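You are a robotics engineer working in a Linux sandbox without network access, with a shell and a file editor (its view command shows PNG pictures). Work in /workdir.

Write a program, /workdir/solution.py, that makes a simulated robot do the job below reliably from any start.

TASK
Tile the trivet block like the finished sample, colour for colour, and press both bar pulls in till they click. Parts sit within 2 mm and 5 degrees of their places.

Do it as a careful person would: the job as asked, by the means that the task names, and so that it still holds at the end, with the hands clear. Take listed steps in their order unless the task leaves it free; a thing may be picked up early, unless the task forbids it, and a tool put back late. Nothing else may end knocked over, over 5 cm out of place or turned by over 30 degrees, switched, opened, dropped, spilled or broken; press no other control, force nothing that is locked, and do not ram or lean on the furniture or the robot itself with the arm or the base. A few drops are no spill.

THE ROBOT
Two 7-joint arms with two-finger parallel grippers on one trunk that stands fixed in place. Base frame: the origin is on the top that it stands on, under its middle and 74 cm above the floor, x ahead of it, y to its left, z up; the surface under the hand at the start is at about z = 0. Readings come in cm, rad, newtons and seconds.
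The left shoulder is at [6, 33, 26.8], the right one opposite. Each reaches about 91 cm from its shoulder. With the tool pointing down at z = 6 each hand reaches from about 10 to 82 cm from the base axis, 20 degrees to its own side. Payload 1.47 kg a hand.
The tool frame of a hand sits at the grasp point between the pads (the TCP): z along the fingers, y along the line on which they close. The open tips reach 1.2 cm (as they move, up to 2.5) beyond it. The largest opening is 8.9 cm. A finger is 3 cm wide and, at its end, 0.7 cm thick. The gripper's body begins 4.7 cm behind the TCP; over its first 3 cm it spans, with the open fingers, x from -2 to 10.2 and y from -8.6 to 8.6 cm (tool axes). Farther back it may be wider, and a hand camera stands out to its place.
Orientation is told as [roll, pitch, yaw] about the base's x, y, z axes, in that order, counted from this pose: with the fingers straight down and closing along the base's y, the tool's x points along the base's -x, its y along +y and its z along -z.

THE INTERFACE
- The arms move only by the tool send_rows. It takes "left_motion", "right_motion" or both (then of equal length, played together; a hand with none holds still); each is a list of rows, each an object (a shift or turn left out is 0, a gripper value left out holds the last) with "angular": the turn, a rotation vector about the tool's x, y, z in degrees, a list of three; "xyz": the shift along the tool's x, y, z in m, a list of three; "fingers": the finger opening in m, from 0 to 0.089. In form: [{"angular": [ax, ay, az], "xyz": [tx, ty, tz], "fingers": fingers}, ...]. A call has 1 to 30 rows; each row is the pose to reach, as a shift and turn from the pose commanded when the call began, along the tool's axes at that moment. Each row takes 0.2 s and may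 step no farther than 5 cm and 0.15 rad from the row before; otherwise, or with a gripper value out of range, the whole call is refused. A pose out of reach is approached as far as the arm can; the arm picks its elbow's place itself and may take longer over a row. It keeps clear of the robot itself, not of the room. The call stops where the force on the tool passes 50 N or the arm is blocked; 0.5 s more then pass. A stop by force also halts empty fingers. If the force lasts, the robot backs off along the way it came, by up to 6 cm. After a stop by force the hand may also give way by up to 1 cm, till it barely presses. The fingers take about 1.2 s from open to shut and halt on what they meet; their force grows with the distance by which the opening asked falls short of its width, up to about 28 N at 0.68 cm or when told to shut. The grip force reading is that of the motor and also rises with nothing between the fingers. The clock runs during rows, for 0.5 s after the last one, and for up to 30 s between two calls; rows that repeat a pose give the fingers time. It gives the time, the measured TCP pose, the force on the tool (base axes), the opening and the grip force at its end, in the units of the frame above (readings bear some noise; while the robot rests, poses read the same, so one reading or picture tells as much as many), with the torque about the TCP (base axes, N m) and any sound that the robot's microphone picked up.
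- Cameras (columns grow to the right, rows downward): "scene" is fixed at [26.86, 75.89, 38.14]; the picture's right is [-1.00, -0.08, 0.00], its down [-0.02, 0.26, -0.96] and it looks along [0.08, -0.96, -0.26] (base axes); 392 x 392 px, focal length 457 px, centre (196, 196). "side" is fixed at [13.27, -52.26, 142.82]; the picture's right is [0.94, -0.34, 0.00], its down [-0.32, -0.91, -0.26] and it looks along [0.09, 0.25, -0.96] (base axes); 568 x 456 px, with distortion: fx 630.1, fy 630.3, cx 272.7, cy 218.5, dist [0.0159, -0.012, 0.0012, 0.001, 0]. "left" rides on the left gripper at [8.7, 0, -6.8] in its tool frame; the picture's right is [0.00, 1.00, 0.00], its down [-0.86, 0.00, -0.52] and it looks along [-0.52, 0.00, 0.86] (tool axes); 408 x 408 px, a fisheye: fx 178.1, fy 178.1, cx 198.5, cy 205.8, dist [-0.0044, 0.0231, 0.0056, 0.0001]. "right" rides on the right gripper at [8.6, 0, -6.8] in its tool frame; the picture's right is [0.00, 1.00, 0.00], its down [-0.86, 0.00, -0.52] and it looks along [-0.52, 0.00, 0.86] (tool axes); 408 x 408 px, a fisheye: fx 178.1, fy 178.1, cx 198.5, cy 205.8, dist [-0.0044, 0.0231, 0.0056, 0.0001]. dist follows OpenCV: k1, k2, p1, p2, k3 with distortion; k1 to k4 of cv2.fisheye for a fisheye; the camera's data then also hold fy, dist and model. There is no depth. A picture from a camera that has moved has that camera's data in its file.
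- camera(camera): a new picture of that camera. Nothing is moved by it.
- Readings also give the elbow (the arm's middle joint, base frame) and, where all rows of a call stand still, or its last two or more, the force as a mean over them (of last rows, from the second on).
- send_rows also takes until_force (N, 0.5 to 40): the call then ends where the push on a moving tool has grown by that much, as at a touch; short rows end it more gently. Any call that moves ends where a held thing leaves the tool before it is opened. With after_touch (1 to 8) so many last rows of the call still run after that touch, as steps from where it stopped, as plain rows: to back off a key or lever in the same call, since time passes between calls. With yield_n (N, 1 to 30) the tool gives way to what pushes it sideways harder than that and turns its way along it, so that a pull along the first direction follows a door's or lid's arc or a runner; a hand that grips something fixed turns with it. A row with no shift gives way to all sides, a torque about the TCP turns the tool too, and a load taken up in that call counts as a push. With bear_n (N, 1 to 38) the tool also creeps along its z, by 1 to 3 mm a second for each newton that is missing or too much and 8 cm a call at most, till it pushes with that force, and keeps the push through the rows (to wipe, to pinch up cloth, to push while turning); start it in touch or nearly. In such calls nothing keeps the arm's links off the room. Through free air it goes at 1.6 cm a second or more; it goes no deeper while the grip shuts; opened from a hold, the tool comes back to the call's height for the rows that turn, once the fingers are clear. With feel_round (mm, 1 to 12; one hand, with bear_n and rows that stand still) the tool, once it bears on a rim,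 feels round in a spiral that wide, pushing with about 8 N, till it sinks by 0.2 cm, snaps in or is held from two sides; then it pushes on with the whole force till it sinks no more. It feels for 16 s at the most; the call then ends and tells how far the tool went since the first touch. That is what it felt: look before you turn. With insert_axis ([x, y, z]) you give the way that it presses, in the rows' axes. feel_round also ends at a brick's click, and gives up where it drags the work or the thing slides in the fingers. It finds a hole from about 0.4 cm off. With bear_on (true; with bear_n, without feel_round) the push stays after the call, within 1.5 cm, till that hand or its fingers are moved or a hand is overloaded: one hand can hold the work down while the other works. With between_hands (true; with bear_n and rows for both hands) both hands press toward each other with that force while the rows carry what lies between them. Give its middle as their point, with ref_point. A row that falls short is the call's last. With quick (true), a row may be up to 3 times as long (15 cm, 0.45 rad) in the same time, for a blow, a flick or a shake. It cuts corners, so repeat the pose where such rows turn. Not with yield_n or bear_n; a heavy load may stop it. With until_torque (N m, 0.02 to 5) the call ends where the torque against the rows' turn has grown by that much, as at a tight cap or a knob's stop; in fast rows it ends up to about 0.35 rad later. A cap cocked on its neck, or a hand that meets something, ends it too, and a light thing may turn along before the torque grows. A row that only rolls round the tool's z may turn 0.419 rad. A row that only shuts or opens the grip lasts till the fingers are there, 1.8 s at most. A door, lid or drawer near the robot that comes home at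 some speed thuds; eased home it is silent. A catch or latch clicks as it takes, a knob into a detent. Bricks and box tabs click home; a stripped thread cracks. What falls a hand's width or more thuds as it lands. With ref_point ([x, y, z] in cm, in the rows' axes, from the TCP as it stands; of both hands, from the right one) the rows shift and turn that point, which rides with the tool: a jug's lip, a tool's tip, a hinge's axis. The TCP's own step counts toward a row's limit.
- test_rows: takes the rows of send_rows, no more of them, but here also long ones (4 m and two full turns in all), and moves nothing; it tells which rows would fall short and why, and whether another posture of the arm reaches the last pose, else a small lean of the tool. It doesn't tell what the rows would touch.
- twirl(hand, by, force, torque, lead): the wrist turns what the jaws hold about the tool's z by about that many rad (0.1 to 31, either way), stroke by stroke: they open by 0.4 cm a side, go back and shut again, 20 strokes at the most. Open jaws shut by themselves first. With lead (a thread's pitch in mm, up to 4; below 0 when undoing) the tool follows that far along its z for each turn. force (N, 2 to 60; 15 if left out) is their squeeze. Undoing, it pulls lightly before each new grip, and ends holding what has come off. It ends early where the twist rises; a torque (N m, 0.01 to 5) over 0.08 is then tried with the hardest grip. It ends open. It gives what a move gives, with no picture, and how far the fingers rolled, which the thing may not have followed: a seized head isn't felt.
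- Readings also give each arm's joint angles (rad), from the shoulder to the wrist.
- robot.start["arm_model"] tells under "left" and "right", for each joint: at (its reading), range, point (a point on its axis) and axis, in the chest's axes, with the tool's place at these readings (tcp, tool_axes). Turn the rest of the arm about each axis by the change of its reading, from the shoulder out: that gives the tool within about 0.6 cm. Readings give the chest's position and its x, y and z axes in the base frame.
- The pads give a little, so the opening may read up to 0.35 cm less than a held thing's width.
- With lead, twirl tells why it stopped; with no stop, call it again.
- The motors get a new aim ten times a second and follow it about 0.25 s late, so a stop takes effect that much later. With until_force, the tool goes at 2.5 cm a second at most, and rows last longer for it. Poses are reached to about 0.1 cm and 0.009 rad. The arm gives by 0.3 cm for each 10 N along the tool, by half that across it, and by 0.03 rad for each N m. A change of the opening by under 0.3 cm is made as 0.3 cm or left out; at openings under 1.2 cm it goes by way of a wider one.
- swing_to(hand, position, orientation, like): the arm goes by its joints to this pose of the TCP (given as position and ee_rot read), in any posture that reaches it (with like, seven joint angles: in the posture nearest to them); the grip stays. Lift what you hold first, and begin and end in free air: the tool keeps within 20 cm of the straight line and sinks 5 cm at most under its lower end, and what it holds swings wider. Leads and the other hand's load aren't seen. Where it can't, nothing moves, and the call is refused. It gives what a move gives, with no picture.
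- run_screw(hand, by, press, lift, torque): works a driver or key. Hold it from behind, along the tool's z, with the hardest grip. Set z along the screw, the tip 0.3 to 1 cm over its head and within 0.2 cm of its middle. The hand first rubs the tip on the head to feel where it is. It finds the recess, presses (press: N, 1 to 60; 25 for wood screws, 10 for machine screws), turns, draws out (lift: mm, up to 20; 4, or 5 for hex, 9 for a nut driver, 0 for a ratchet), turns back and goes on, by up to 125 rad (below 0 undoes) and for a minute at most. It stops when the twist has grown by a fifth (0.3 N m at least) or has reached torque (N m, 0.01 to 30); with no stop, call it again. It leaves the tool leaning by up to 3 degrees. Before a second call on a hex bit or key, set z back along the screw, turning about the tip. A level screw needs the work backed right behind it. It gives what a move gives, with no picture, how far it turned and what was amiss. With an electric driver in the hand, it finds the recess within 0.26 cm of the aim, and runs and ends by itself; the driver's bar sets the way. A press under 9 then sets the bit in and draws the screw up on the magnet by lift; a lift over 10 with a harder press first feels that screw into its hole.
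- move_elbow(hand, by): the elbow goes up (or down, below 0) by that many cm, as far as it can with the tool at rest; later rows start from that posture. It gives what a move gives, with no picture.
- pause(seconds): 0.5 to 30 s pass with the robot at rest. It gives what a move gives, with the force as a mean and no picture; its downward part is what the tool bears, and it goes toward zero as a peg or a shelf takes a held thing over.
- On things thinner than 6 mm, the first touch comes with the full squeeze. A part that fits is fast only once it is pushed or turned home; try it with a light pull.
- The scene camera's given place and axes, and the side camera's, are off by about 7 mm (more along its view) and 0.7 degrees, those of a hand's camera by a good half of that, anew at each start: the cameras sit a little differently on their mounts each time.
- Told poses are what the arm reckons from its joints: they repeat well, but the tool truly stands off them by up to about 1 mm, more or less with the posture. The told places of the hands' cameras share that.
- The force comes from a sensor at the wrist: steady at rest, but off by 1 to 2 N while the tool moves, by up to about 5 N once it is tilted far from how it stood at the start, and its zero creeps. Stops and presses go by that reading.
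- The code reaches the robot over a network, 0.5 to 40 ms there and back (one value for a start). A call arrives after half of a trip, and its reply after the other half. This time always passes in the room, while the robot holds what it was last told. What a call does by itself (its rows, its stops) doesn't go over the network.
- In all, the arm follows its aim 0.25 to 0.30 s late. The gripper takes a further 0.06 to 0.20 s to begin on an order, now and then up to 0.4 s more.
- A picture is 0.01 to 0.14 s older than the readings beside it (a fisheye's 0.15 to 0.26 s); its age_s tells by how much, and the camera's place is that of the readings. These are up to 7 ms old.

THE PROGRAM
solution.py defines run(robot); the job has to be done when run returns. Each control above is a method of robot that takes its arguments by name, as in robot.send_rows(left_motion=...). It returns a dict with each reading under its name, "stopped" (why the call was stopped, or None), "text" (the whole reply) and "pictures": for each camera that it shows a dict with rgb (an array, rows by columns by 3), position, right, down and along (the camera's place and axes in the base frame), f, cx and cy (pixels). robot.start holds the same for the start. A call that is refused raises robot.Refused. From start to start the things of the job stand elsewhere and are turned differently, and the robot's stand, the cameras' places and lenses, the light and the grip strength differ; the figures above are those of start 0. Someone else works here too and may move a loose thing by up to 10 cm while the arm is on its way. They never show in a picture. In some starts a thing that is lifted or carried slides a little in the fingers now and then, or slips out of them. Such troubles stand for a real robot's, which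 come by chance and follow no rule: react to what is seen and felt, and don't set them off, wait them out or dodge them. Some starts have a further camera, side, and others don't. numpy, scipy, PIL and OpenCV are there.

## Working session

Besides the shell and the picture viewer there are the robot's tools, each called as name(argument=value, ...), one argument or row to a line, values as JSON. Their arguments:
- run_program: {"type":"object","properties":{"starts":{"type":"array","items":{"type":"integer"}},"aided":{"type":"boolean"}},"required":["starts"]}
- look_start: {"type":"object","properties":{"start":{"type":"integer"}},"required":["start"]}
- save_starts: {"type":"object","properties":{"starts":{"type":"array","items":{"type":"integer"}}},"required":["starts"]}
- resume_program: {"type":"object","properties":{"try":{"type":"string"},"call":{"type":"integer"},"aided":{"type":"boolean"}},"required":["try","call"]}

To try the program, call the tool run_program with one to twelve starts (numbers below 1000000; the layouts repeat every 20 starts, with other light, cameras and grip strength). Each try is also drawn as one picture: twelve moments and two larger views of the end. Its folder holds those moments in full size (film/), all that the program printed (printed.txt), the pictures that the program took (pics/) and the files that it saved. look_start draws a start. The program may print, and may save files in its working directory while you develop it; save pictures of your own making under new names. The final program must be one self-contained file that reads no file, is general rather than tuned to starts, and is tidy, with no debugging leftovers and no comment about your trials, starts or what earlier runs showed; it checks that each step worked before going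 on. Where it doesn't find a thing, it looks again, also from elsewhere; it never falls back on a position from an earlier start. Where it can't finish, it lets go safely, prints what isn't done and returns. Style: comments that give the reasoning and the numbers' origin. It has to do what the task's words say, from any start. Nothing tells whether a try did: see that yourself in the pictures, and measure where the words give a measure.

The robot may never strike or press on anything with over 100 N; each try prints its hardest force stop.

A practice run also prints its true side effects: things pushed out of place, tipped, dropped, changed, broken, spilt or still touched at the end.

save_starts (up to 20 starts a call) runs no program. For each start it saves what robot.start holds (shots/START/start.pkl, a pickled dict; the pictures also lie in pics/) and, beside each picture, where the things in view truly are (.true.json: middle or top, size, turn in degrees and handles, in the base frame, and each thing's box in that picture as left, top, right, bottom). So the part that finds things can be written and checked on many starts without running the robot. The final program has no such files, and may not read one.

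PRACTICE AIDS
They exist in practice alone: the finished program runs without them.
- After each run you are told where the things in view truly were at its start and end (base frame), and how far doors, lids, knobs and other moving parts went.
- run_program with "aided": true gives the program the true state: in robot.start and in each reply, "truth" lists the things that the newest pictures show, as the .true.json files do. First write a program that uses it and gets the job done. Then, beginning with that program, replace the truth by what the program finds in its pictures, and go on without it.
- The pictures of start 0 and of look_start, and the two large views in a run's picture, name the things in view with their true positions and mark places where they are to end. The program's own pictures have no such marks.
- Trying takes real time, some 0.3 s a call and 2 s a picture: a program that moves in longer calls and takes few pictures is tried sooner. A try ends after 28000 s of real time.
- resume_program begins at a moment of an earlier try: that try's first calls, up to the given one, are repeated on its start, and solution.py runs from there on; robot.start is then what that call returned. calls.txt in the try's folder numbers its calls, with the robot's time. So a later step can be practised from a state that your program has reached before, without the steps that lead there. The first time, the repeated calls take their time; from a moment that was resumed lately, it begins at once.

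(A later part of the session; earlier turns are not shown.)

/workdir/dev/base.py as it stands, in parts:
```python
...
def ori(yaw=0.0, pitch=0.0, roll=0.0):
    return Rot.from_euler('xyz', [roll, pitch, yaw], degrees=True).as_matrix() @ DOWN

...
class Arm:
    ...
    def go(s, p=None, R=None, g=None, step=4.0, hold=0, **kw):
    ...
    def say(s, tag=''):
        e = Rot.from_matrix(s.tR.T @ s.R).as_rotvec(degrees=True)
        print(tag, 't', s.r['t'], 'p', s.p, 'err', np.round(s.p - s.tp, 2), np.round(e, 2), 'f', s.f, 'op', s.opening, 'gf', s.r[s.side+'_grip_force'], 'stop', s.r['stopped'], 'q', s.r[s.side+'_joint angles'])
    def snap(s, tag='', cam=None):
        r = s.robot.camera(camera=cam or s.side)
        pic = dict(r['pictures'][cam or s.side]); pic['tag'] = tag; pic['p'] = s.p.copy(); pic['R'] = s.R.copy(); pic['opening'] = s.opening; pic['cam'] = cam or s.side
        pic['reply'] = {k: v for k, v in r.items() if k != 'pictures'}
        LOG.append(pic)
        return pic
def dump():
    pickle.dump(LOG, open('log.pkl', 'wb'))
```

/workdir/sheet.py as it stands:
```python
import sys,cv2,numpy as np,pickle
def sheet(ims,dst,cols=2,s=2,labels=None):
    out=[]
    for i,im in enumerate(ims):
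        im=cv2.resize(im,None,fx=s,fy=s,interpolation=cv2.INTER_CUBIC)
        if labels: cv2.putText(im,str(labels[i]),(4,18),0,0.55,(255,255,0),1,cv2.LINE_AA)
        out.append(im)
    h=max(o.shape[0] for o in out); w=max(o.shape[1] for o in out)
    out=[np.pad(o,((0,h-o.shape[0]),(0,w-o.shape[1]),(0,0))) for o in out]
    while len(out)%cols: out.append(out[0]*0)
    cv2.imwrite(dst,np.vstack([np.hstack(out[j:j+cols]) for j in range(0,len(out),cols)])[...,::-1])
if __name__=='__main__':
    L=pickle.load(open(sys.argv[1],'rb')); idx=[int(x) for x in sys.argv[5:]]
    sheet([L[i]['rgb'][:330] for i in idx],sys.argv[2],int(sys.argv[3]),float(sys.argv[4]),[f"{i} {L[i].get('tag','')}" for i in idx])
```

run_program(
  starts=[0],
  aided=true,
)

```text
start 0: the program ran to its end; ended at 93 s after 82 calls; force stops 0; side effects: none; picture: runs/003_start0/film.png
truly, at the start (base frame, cm): trivet block middle [27.5, -22.0, 2.6], turned -90.0 degrees; long tile middle [24.5, -46.0, 1.4], turned -89.0 degrees; square tile middle [24.5, -55.4, 1.4], turned -90.0 degrees; long tile middle [24.5, 2.0, 1.4], turned -92.0 degrees; square tile middle [24.5, 11.4, 1.4], turned -90.0 degrees; medium tile middle [30.0, -44.7, 1.4], turned -92.0 degrees; short tile middle [30.0, -54.1, 1.4], turned -91.0 degrees; medium tile middle [30.0, 0.7, 1.4], turned -88.0 degrees; short tile middle [30.0, 10.1, 1.4], turned -90.0 degrees; medium tile middle [35.5, -44.7, 1.4], turned -88.0 degrees; short tile middle [35.5, -54.1, 1.4], turned -92.0 degrees; medium tile middle [35.5, 0.7, 1.4], turned -89.0 degrees; short tile middle [35.5, 10.1, 1.4], turned -91.0 degrees; medium tile middle [41.0, -44.7, 1.4], turned -88.0 degrees; short tile middle [41.0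, -54.1, 1.4], turned -91.0 degrees; medium tile middle [41.0, 0.7, 1.4], turned -92.0 degrees
truly, at the end (base frame, cm): trivet block middle [27.5, -22.0, 2.6], turned -90.0 degrees; long tile middle [24.5, -46.0, 1.4], turned -89.0 degrees; square tile middle [24.5, -55.4, 1.4], turned -90.0 degrees; long tile middle [24.5, 2.0, 1.4], turned -92.0 degrees; square tile middle [24.5, 11.4, 1.4], turned -90.0 degrees; medium tile middle [30.1, -28.5, 4.4], turned -90.0 degrees; short tile middle [30.0, -54.1, 1.4], turned -91.0 degrees; medium tile middle [30.0, 0.7, 1.4], turned -88.0 degrees; short tile middle [30.0, 10.1, 1.4], turned -90.0 degrees; medium tile middle [35.5, -44.7, 1.4], turned -88.0 degrees; short tile middle [35.5, -54.1, 1.4], turned -92.0 degrees; medium tile middle [35.5, 0.7, 1.4], turned -89.0 degrees; short tile middle [35.5, 10.1, 1.4], turned -91.0 degrees; medium tile middle [41.0, -44.7, 1.4], turned -88.0 degrees; short tile middle [41.0, -54.1, 1.4], turned -91.0 degrees; medium tile middle [41.0, 0.7, 1.4], turned -92.0 degrees
ing: 1.16
right_grip_force: 28.1
right_joint angles: [0.744, -1.141, -1.033, 3.005, -0.981, 1.216, -2.527]
right_elbow: [-9.72, -53.59, 41.5]
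right joints allow a turn about the tool's z of: [6.283, -0.698]
chest position: [-0.01, 0.0, 26.8]
chest axes: [[1.0, 0.0, 0.0], [0.0, 1.0, 0.0], [0.0, 0.0, 1.0]]
stopped in row 23 (right hand): the force on the tool changed by as much as was asked; the commanded pose now lies on the row's line, as far along as the tool got
bear 15 t 86.5 p [ 27.45 -34.92   8.67] err [-0.02  0.   -0.11] [-0.    0.06  0.  ] f [-5.8  0.7 15.4] op 1.16 gf 27.4 stop None q [0.745, -1.133, -1.038, 3.005, -0.983, 1.21, -2.527]
t: 86.5
left_position: [35.95, 38.02, 29.99]
left_ee_rot: [0.0, 0.0, 0.0]
left_force: [0.0, -0.1, 0.3]
left_mean force: [-0.04, -0.23, 0.3]
left_moment: [0.02, 0.0, 0.0]
left_opening: 8.88
left_grip_force: 0.0
left_joint angles: [0.805, -0.841, -0.665, 2.346, -0.478, 1.524, -2.794]
left_elbow: [-4.93, 49.0, 49.4]
right_position: [27.45, -34.92, 8.67]
right_ee_rot: [0.002, 0.006, 0.003]
right_force: [-5.8, 0.7, 15.4]
right_mean force: [-5.57, 0.97, 13.6]
right_moment: [0.03, 0.18, 0.0]
right_opening: 1.16
right_grip_force: 27.4
right_joint angles: [0.745, -1.133, -1.038, 3.005, -0.983, 1.21, -2.527]
right_elbow: [-9.6, -53.6, 41.61]
right joints allow a turn about the tool's z of: [6.283, -0.698]
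chest position: [-0.01, 0.0, 26.8]
chest axes: [[1.0, 0.0, 0.0001], [0.0, 1.0, -0.0002], [-0.0001, 0.0002, 1.0]]
heard: snap
bear 35 t 90.1 p [ 27.89 -34.91   6.6 ] err [ 0.44  0.01 -2.07] [-0.06 -0.74 -0.06] f [-2.4  4.1 27. ] op 1.12 gf 28.0 stop None q [0.761, -1.058, -1.138, 3.021, -1.082, 1.105, -2.505]
t: 90.1
left_position: [35.95, 38.02, 29.99]
left_ee_rot: [0.0, -0.002, 0.0]
left_force: [-0.1, -0.2, 0.3]
left_mean force: [-0.03, -0.23, 0.33]
left_moment: [0.03, -0.01, 0.0]
left_opening: 8.88
left_grip_force: 0.0
left_joint angles: [0.805, -0.841, -0.665, 2.346, -0.478, 1.524, -2.794]
left_elbow: [-4.93, 49.0, 49.4]
right_position: [27.89, -34.91, 6.6]
right_ee_rot: [0.003, -0.007, 0.004]
right_force: [-2.4, 4.1, 27.0]
right_mean force: [-5.18, 3.28, 26.08]
right_moment: [0.02, -0.08, 0.03]
right_opening: 1.12
right_grip_force: 28.0
right_joint angles: [0.761, -1.058, -1.138, 3.021, -1.082, 1.105, -2.505]
right_elbow: [-8.41, -53.31, 43.09]
right joints allow a turn about the tool's z of: [6.283, -0.698]
chest position: [-0.02, 0.01, 26.8]
chest axes: [[1.0, 0.0, 0.0003], [0.0, 1.0, -0.0003], [-0.0003, 0.0003, 1.0]]
```

```bash
cd /workdir; grep -E ' t [0-9.]+ p |heard|stopped in' runs/003_start0/printed.txt | cut -c1-230 | sed 's/ q \[.*//'; python3 - <<'E'
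import pickle
L=pickle.load(open('runs/003_start0/log.pkl','rb'))
print([(i,p['tag']) for i,p in enumerate(L)])
E
python3 sheet.py runs/003_start0/log.pkl v/a.png 3 1.35 1 3 6 7 8 9 11 12 14
```

```text
left t 2.1 p [35.96 38.01 30.  ] err [-0.04  0.01  0.  ] [0. 0. 0.] f [-0.1 -0.3  0.3] op 8.88 gf 0.1 stop None
 t 5.5 p [ 29.99 -22.01  15.98] err [-0.01 -0.01 -0.02] [-0.11 -0.11 -0.1 ] f [-0.2  0.1 -0.6] op 8.88 gf 0.0 stop None
above 0 t 8.1 p [ 27.46 -34.89   7.46] err [-0.04  0.01  0.06] [-0.17 -0.11 -0.22] f [-0.1  0.1  0. ] op 0.0 gf 17.5 stop None
touch t 11.4 p [ 27.5  -34.9    6.35] err [0.   0.   1.35] [-0.17 -0.11 -0.22] f [-0.4  0.   0.4] op 0.0 gf 17.9 stop stopped in row 14 (right hand): the force on the tool changed by as much as was asked; the commanded pose now li
stopped in row 14 (right hand): the force on the tool changed by as much as was asked; the commanded pose now lies on the row's line, as far along as the tool got
up t 12.2 p [ 27.46 -34.88   7.31] err [-0.04  0.02 -0.04] [ 0.29 -0.11  0.3 ] f [0.  0.3 0. ] op 0.0 gf 17.1 stop None
above 1.0 t 14.5 p [ 27.47 -34.9    7.39] err [-0.03  0.   -0.01] [0.29 0.4  0.3 ] f [0.1 0.1 0. ] op 1.0 gf 0.1 stop None
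touch t 17.6 p [ 27.52 -34.89   6.41] err [0.02 0.01 1.41] [0.29 0.29 0.3 ] f [-0.5  0.5  0.7] op 1.0 gf 0.0 stop stopped in row 12 (right hand): the force on the tool changed by as much as was asked; the commanded pose now lies o
up t 18.3 p [ 27.47 -34.87   7.43] err [-0.05  0.02  0.02] [-0.23 -0.29 -0.1 ] f [ 0.   0.1 -0.8] op 1.0 gf 0.0 stop None
above 2.2 t 20.7 p [ 27.48 -34.89   7.45] err [-0.02  0.01  0.05] [-0.23 -0.17 -0.05] f [-0.1  0.1 -0.2] op 2.2 gf 0.1 stop None
touch t 23.8 p [ 27.49 -34.91   6.42] err [-0.01 -0.01  1.42] [-0.11 -0.23  0.13] f [-0.2  0.4  0.2] op 2.2 gf 0.1 stop stopped in row 13 (right hand): the force on the tool changed by as much as was asked; the commanded pose now 
up t 24.6 p [ 27.38 -34.89   7.47] err [-0.11  0.02  0.05] [-0.06  0.29  0.01] f [ 0.   0.1 -0.1] op 2.2 gf 0.0 stop None
above 3.2 t 26.8 p [ 27.48 -34.88   7.46] err [-0.02  0.02  0.06] [-0.06  0.29  0.01] f [-0.5  0.3 -0.1] op 3.2 gf 0.1 stop None
touch t 30.0 p [ 27.48 -34.9    6.39] err [-0.02  0.    1.39] [-0.06  0.29  0.01] f [-0.2  0.2  0. ] op 3.2 gf 0.2 stop stopped in row 13 (right hand): the force on the tool changed by as much as was asked; the commanded pose now 
up t 30.8 p [ 27.41 -34.89   7.38] err [-0.07  0.01 -0.01] [-0.23 -0.17  0.01] f [ 0.  -0.1 -0.3] op 3.2 gf 0.0 stop None
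above 4.4 t 33.1 p [ 27.49 -34.86   7.37] err [-0.01  0.04 -0.03] [-0.23 -0.17  0.07] f [-0.2  0.4 -0.2] op 4.4 gf 0.0 stop None
touch t 36.7 p [ 27.47 -34.91   6.28] err [-0.03 -0.01  1.28] [-0.11 -0.17  0.07] f [-0.1  0.5  0.6] op 4.4 gf 0.2 stop stopped in row 15 (right hand): the force on the tool changed by as much as was asked; the commanded pose now 
up t 37.4 p [ 27.43 -34.86   7.29] err [-0.04  0.05  0.01] [ 0.29 -0.17 -0.39] f [-0.1  0.2 -0.3] op 4.4 gf 0.0 stop None
 t 40.1 p [ 30.09 -44.67   7.97] err [ 0.09  0.03 -0.03] [ 0.4  -0.17 -0.39] f [-0.1 -0.1  0. ] op 3.4 gf 0.1 stop None
fix t 41.1 p [ 29.94 -44.67   8.06] err [-0.06  0.03  0.06] [-0.17 -0.17  0.13] f [-0.2 -0.1 -0.1] op 3.4 gf 0.1 stop None
fix t 42.0 p [ 30.08 -44.79   7.95] err [ 0.08 -0.09 -0.05] [-0.11  0.34  0.13] f [-0.4 -0.1 -0.3] op 3.4 gf 0.0 stop None
small 0.03 t 42.8 p [ 30.08 -44.67   7.95] err [ 0.05  0.   -0.05] [-0.11  0.34  0.13] f [ 0.1  0.  -0.3] op 3.4 gf 0.1 stop None
small 0.06 t 43.6 p [ 30.08 -44.67   7.95] err [ 0.02 -0.03 -0.05] [-0.11  0.34  0.13] f [-0.2  0.2 -0.2] op 3.4 gf 0.2 stop None
small 0.09 t 44.3 p [ 30.08 -44.67   7.95] err [-0.01 -0.06 -0.05] [-0.11  0.34  0.13] f [-0.2  0.  -0.5] op 3.4 gf 0.1 stop None
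small 0.06 t 45.1 p [ 30.08 -44.67   7.95] err [ 0.02 -0.03 -0.05] [-0.11  0.34  0.13] f [-0.1 -0.2 -0.2] op 3.4 gf 0.2 stop None
small 0.03 t 45.9 p [ 30.08 -44.67   7.95] err [ 0.05  0.   -0.05] [-0.11  0.34  0.13] f [ 0.  -0.1 -0.1] op 3.4 gf 0.0 stop None
small 0 t 46.6 p [ 30.08 -44.67   7.95] err [ 0.08  0.03 -0.05] [-0.11  0.34  0.13] f [ 0.   0.2 -0.2] op 3.4 gf 0.1 stop None
 t 47.8 p [ 30.06 -44.73   3.89] err [ 0.06 -0.03 -0.01] [-0.11  0.34  0.13] f [-0.1  0.   0.2] op 3.4 gf 0.1 stop None
shut t 49.7 p [ 30.05 -44.72   3.87] err [ 0.05 -0.02 -0.03] [-0.11  0.4   0.07] f [-0.3 -0.1  0.1] op 2.2 gf 21.4 stop None
lift t 50.7 p [ 29.99 -44.75   9.  ] err [-0.01 -0.05  0.  ] [-0.11  0.29  0.13] f [ 0.2 -0.2 -0.8] op 2.2 gf 21.3 stop None
 t 52.5 p [ 30.1  -28.52   9.02] err [ 0.   -0.02  0.02] [-0.11  0.4   0.01] f [ 0.  -0.3 -0.7] op 2.2 gf 21.4 stop None
 t 54.2 p [ 30.15 -28.52   7.72] err [ 0.05 -0.02 -0.08] [-0.17 -0.17  0.07] f [ 0.   0.1 -0.3] op 2.2 gf 21.6 stop None
touch t 57.0 p [ 30.12 -28.49   6.89] err [0.02 0.01 0.89] [-0.17 -0.11  0.07] f [-0.3 -0.2  0.3] op 2.2 gf 21.5 stop stopped in row 11 (right hand): the force on the tool changed by as much as was asked; the commanded pose now li
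open t 58.2 p [ 30.12 -28.49   6.88] err [ 0.    0.   -0.01] [0. 0. 0.] f [-0.1 -0.1  0.3] op 3.2 gf 0.1 stop None
 t 61.6 p [ 42.   -30.43  11.95] err [ 0.    0.07 -0.05] [-0.11 -0.11  0.13] f [ 0.2  0.1 -0.1] op 3.2 gf 0.1 stop None
 t 62.8 p [ 41.95 -30.45   7.07] err [-0.05  0.05 -0.03] [-0.12  0.4   0.13] f [-0.4  0.2 -0.2] op 3.2 gf 0.1 stop None
shut t 64.2 p [ 41.95 -30.45   7.06] err [-0.05  0.05 -0.04] [-0.23  0.4   0.13] f [-0.1  0.4 -0.2] op 1.16 gf 28.0 stop None
lift t 65.4 p [ 41.94 -30.48   7.37] err [-0.06  0.02 -0.03] [-0.23  0.4   0.13] f [ 0.  -0.3 -1. ] op 1.16 gf 28.3 stop None
lift t 66.5 p [ 41.93 -30.45   7.84] err [-0.07  0.05  0.04] [-0.23  0.4   0.13] f [-0.2  0.1 -1. ] op 1.16 gf 27.8 stop None
lift t 67.9 p [ 41.94 -30.47   8.34] err [-0.06  0.03 -0.06] [-0.12  0.4   0.13] f [-0.3 -0.1 -0.9] op 1.16 gf 27.7 stop None
lift t 69.3 p [ 41.97 -30.45   9.21] err [-0.03  0.05  0.01] [-0.23  0.4   0.13] f [-0.3 -0.1 -1.1] op 1.16 gf 27.8 stop None
lift t 71.4 p [ 41.93 -30.45  11.96] err [-0.07  0.05 -0.04] [-0.23  0.4   0.13] f [-0.1 -0.1 -1.1] op 1.16 gf 28.3 stop None
 t 75.8 p [ 27.44 -34.83  12.92] err [-0.06  0.07 -0.08] [-0.23 -0.23  0.29] f [ 0.1 -0.4 -0.9] op 1.16 gf 28.5 stop None
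 t 77.6 p [ 27.53 -34.88  10.82] err [0.03 0.02 0.02] [-0.11  0.29 -0.17] f [-0.1 -0.1 -1. ] op 1.16 gf 28.0 stop None
touch t 82.9 p [ 27.47 -34.92   8.78] err [-0.03 -0.02  0.58] [-0.11  0.29 -0.17] f [-0.4  0.   0.1] op 1.16 gf 28.1 stop stopped in row 23 (right hand): the force on the tool changed by as much as was asked; the commanded pose no
stopped in row 23 (right hand): the force on the tool changed by as much as was asked; the commanded pose now lies on the row's line, as far along as the tool got
bear 15 t 86.5 p [ 27.45 -34.92   8.67] err [-0.02  0.   -0.11] [-0.    0.06  0.  ] f [-5.8  0.7 15.4] op 1.16 gf 27.4 stop None
heard: snap
bear 35 t 90.1 p [ 27.89 -34.91   6.6 ] err [ 0.44  0.01 -2.07] [-0.06 -0.74 -0.06] f [-2.4  4.1 27. ] op 1.12 gf 28.0 stop None
[(0, 'over'), (1, 'g0'), (2, 'g1.0'), (3, 'g2.2'), (4, 'g3.2'), (5, 'g4.4'), (6, 'hover'), (7, 'down'), (8, 'shut'), (9, 'lift'), (10, 'carry'), (11, 'low'), (12, 'touch'), (13, 'open'), (14, 'after'), (15, 'pull hover'), (16, 'pull down'), (17, 'pull shut'), (18, 'pull lifted'), (19, 'scene'), (20, 'pull over'), (21, 'scene'), (22, 'pull low'), (23, 'pull touch'), (24, 'bear15'), (25, 'bear35'), (26, 'end'), (27, 'scene')]
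```

View /workdir/v/a.png

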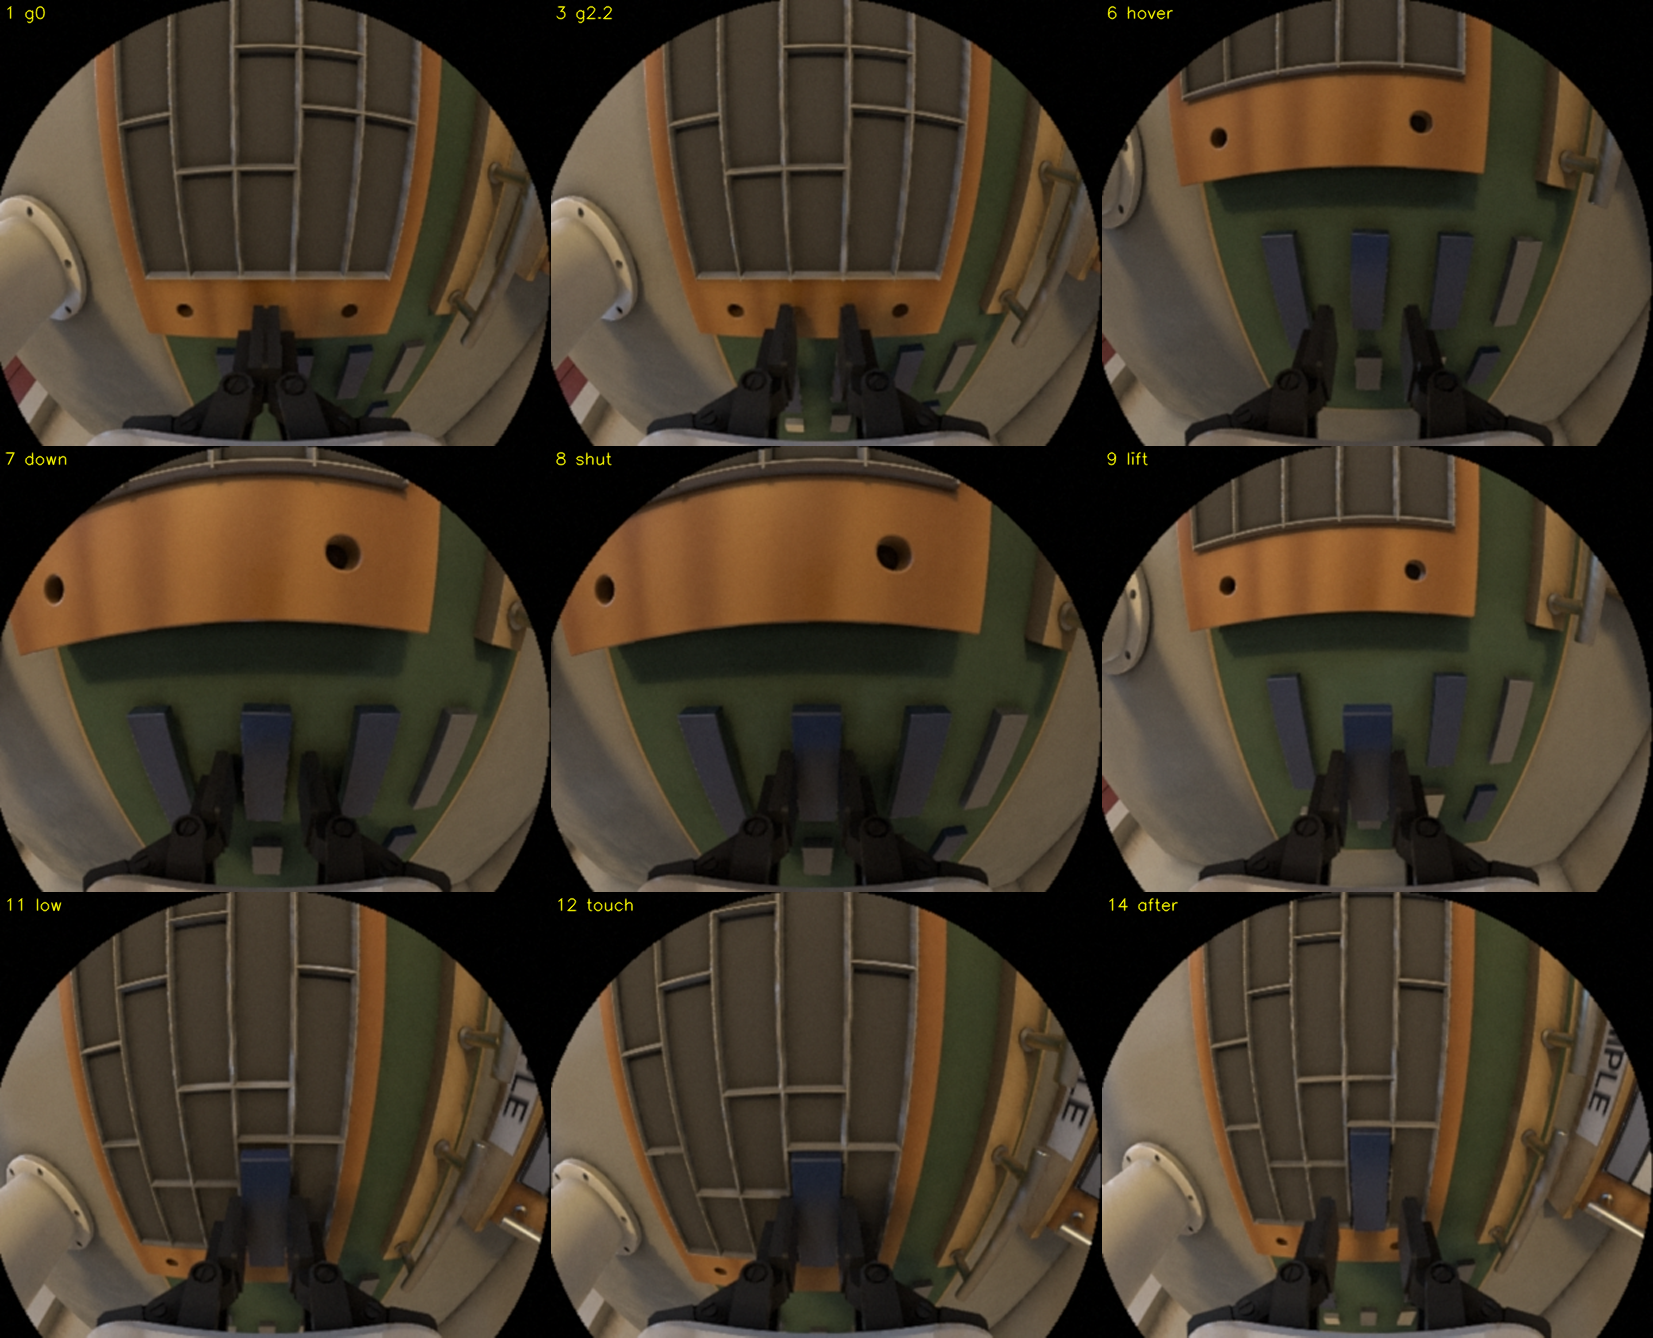

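```bash
cd /workdir; python3 sheet.py runs/003_start0/log.pkl v/a.png 3 1.35 15 17 18 20 22 23 24 25 26; python3 - <<'E'
import pickle
from sheet import sheet
L=pickle.load(open('runs/003_start0/log.pkl','rb'))
sheet([L[i]['rgb'][130:270,120:300] for i in (19,21,27)],'v/b.png',3,3)
E
```

```text
(no output)
```

View /workdir/v/a.png

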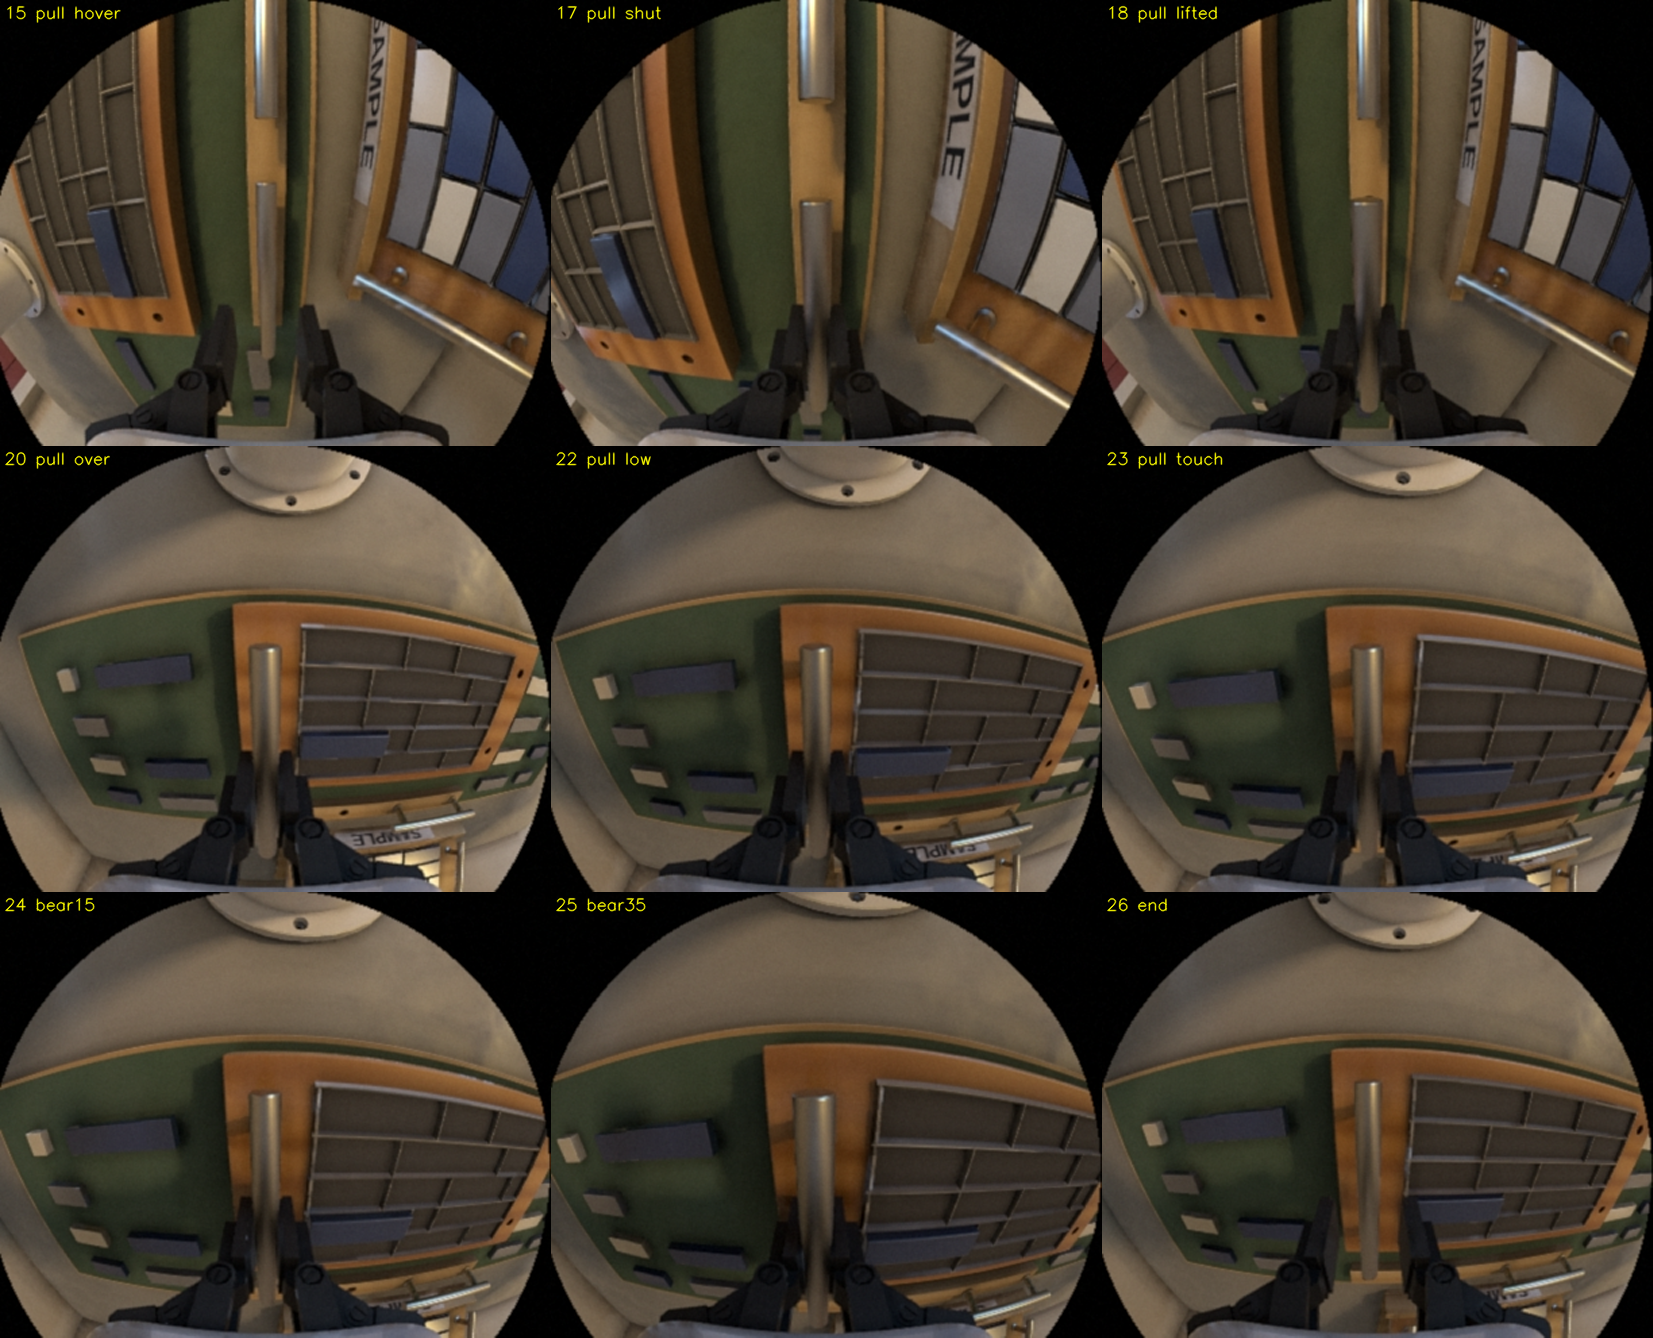

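View /workdir/v/b.png

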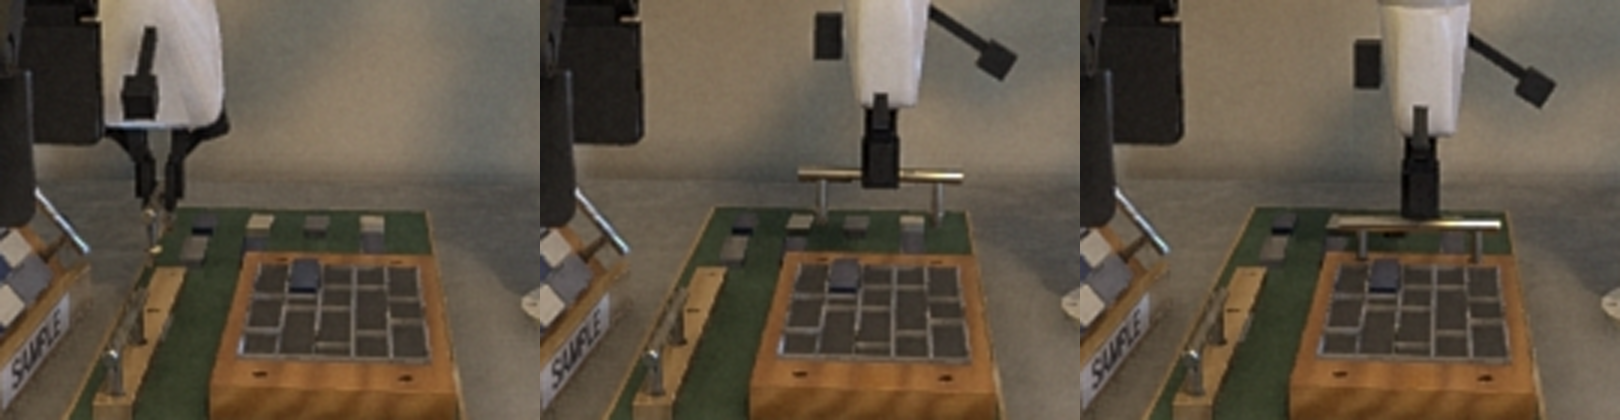

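```bash
cd /workdir; cat > dev/e3.py <<'E'
ROWS = [[(3,'g'),(2,'w'),(3,'n')],[(2,'w'),(4,'n'),(2,'g')],[(2,'g'),(2,'n'),(3,'g'),(1,'w')],[(3,'n'),(1,'g'),(4,'w')],[(3,'g'),(3,'w'),(2,'n')]]
STOCK = [(24.5,-46,4,'n'),(30,-44.7,3,'n'),(35.5,-44.7,3,'n'),(41,-44.7,3,'g'),(24.5,-55.4,1,'w'),(30,-54.1,2,'g'),(35.5,-54.1,2,'w'),(41,-54.1,2,'n'),
         (24.5,2,4,'w'),(30,.7,3,'g'),(35.5,.7,3,'w'),(41,.7,3,'g'),(24.5,11.4,1,'g'),(30,10.1,2,'w'),(35.5,10.1,2,'n'),(41,10.1,2,'g')]
def near(pic, x, y):
    T = [t for t in pic['reply']['truth'] if 'tile' in t['name']]
    return min(T, key=lambda t: math.hypot(t['centre'][0]-x, t['centre'][1]-y))
def run(robot):
    l = Arm(robot, 'left'); l.go([30, 42, 30]); l.say('left')
    a = Arm(robot, 'right'); R = ori(-90)
    for p, Q in [([38,-22,24], ori()), ([44,-30,24], ori(0,-20)), ([44,-12,22], ori(0,-20)), ([42,-20,15], ori(0,-10)), ([34,-22,13], ori()), ([33,-5,18], R), ([30,-28,13], R), ([33,-55,18], R), ([27,-22,16], R), ([24,-22,13], ori(-180)), ([27,-22,13], R)]:
        a.go(p, Q, hold=1); a.say('survey'); a.snap('survey')
    stock = list(STOCK)
    cond = [(0.1,0,.35),(0.15,0,.35),(0.2,0,.35), (0,0.1,.3),(0,0.15,.3),(0,0.2,.3),(-0.15,-0.15,.3), (-0.25,0,.25),(0,-0.25,.25),(0.1,0.1,.25),
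            (0,0,.2),(0.12,0,.3),(0,0.12,.3),(-0.15,0,.35),(0.1,0.1,.15),(0,-0.15,.35)]
    for r in (0, 2, 4, 1, 3):
        c = 0
        for n, col in ROWS[r]:
            px, py = 27.5 + (r - 2) * 2.6, -22 + (c + n / 2 - 4) * 2.6; c += n
            s = [s for s in stock if s[2:] == (n, col)][0]; stock.remove(s)
            dx, dy, d = cond.pop(0)
            print('---', r, n, col, px, py, 'offset', dx, dy, 'depth', d)
            a.go([s[0], s[1], 11], R, g=3.8); a.go([s[0], s[1], 7], R); pic = a.snap('hover'); t = near(pic, *s[:2])
            a.go([t['centre'][0], t['centre'][1], 4.4 - d], ori(t['yaw']), step=1.5); a.go(g=1.3); a.say('grip'); gp = a.p - np.array(t['centre'])
            a.go([s[0], s[1], 11], R); q = np.array([px + dx, py + dy + gp[1], 11])
            a.go(q, R); q[2] = 8.4; a.go(q, R); a.say('low'); a.snap('low')
            q2 = q - (a.p - q) * [1, 1, 0]; q2[2] = 7.45
            a.go(q2, R, step=0.15, until_force=3); a.say('down'); print('   real offset', np.round(a.p[:2] - [px, py + gp[1]], 2), 'bottom', round(a.p[2] - gp[2] - 0.5, 2))
            a.go(g=3.0); a.go([a.cp[0], a.cp[1], 11], R, g=3.8); pic = a.snap('after'); t = near(pic, px, py)
            print('   RESULT', np.round(np.array(t['centre']) - [px, py, 4.4], 2), t['yaw'], t['tilt'], t['foot_top_z'])
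    a.go([34,-22,16], ori()); a.snap('end')
    dump()
E
cat dev/base.py dev/e3.py > solution.py
```

```text
(no output)
```

run_program(
  starts=[0],
  aided=true,
)

```text
start 0: the program ran to its end; ended at 266 s after 233 calls; force stops 0; side effects: none; picture: runs/004_start0/film.png
truly, at the start (base frame, cm): trivet block middle [27.5, -22.0, 2.6], turned -90.0 degrees; long tile middle [24.5, -46.0, 1.4], turned -89.0 degrees; square tile middle [24.5, -55.4, 1.4], turned -90.0 degrees; long tile middle [24.5, 2.0, 1.4], turned -92.0 degrees; square tile middle [24.5, 11.4, 1.4], turned -90.0 degrees; medium tile middle [30.0, -44.7, 1.4], turned -92.0 degrees; short tile middle [30.0, -54.1, 1.4], turned -91.0 degrees; medium tile middle [30.0, 0.7, 1.4], turned -88.0 degrees; short tile middle [30.0, 10.1, 1.4], turned -90.0 degrees; medium tile middle [35.5, -44.7, 1.4], turned -88.0 degrees; short tile middle [35.5, -54.1, 1.4], turned -92.0 degrees; medium tile middle [35.5, 0.7, 1.4], turned -89.0 degrees; short tile middle [35.5, 10.1, 1.4], turned -91.0 degrees; medium tile middle [41.0, -44.7, 1.4], turned -88.0 degrees; short tile middle [41.0, -54.1, 1.4], turned -91.0 degrees; medium tile middle [41.0, 0.7, 1.4], turned -92.0 degrees
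truly, at the end (base frame, cm): trivet block middle [27.5, -22.0, 2.6], turned -90.0 degrees; long tile middle [24.9, -22.0, 4.4], turned -90.0 degrees; square tile middle [27.5, -12.9, 4.4], turned -92.0 degrees; long tile middle [30.1, -16.8, 4.4], turned -90.0 degrees; square tile middle [24.5, 11.4, 1.4], turned -90.0 degrees; medium tile middle [22.3, -15.5, 4.4], turned -90.0 degrees; short tile middle [27.5, -29.8, 4.4], turned -91.0 degrees; medium tile middle [27.5, -18.1, 4.4], turned -90.0 degrees; short tile middle [30.0, 10.1, 1.4], turned -90.0 degrees; medium tile middle [30.1, -28.5, 4.4], turned -90.0 degrees; short tile middle [22.3, -22.0, 4.4], turned -90.0 degrees; medium tile middle [32.7, -20.7, 4.4], turned -90.0 degrees; short tile middle [24.9, -14.2, 4.4], turned -90.0 degrees; medium tile middle [22.3, -28.5, 4.4], turned -90.0 degrees; short tile middle [27.5, -24.6, 4.4], turned -91.0 degrees; medium tile middle [32.7, -28.5, 4.4], turned -90.0 degrees
.2 gf 22.4 stop None q [3.061, -1.007, -1.899, 1.944, -1.107, 1.105, 0.103]
low t 212.4 p [ 24.87 -14.     8.41] err [-0.03  0.05  0.01] [0.11 0.11 0.13] f [-0.4  0.  -0.4] op 2.2 gf 22.4 stop None q [1.888, -1.045, -1.222, 2.836, -1.079, 1.169, 0.007]
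down t 214.4 p [ 24.88 -14.08   7.44] err [-0.05  0.02 -0.01] [0.11 0.11 0.13] f [-0.3  0.1 -0.8] op 2.2 gf 22.6 stop None q [1.895, -1.026, -1.262, 2.845, -1.112, 1.134, 0.014]
   real offset [-0.02  0.09] bottom 4.24
   RESULT [0. 0. 0.] -90.0 0 [3.9, 4.9]
--- 3 3 n 30.1 -28.5 offset -0.15 0 depth 0.35
grip t 222.7 p [ 35.46 -44.67   4.08] err [-0.04  0.03  0.03] [ 0.23  0.17 -0.11] f [-0.1  0.1  0. ] op 2.2 gf 22.4 stop None q [1.054, -1.47, -1.51, 2.658, -1.466, 1.51, -1.037]
low t 225.9 p [ 29.92 -28.46   8.37] err [-0.03  0.01 -0.03] [-0.17 -0.11 -0.05] f [-0.1  0.2 -0.5] op 2.2 gf 22.3 stop None q [1.292, -1.342, -1.236, 2.897, -1.197, 1.428, -0.513]
down t 227.9 p [ 29.92 -28.44   7.45] err [-0.06  0.04  0.  ] [-0.17  0.   -0.05] f [-0.1  0.  -0.8] op 2.2 gf 22.7 stop None q [1.297, -1.342, -1.281, 2.904, -1.239, 1.414, -0.504]
   real offset [-0.18  0.03] bottom 4.27
   RESULT [0. 0. 0.] -90.0 0 [3.9, 4.9]
--- 3 1 g 30.1 -23.3 offset 0.1 0.1 depth 0.15
grip t 237.5 p [24.7  11.33  7.31] err [ 0.03  0.   -0.03] [0. 0. 0.] f [-0.2  0.1 -0.2] op 1.32 gf 0.0 stop None q [3.058, -1.323, -1.56, 2.084, -1.351, 1.452, 0.426]
low t 242.5 p [ 30.25 -23.23   8.48] err [0.05 0.04 0.08] [ 0.   -0.11  0.01] f [-0.3 -0.1 -0.2] op 1.32 gf 0.1 stop None q [1.646, -1.569, -1.297, 2.819, -1.309, 1.658, -0.236]
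down t 245.2 p [ 30.17 -23.34   7.55] err [ 0.02 -0.03  0.1 ] [ 0.   -0.11  0.01] f [-0.5 -0.1 -0.4] op 1.32 gf 0.1 stop None q [1.63, -1.567, -1.333, 2.831, -1.344, 1.641, -0.241]
   real offset [0.07 0.03] bottom 1.14
   RESULT [-2.6 -1.3  0. ] -91.0 0 [3.9, 4.9]
--- 3 4 w 30.1 -16.8 offset 0 -0.15 depth 0.35
grip t 254.4 p [24.49  1.99  4.07] err [-0.01 -0.01  0.02] [-0.   -0.17 -0.21] f [ 0.3  0.3 -0.2] op 2.2 gf 22.8 stop None q [2.751, -1.262, -1.597, 2.396, -1.375, 1.33, 0.438]
low t 258.0 p [ 30.11 -16.93   8.45] err [0.01 0.03 0.05] [-0.11 -0.29  0.01] f [ 0.2  0.1 -0.6] op 2.2 gf 22.6 stop None q [1.929, -1.456, -1.326, 2.73, -1.302, 1.566, -0.04]
down t 260.0 p [ 30.16 -16.95   7.52] err [0.07 0.04 0.07] [-0.06 -0.4   0.01] f [ 0.   0.1 -0.7] op 2.2 gf 22.5 stop None q [1.927, -1.45, -1.361, 2.737, -1.333, 1.548, -0.038]
   real offset [ 0.06 -0.14] bottom 4.35
   RESULT [0. 0. 0.] -90.0 0 [3.9, 4.9]
```

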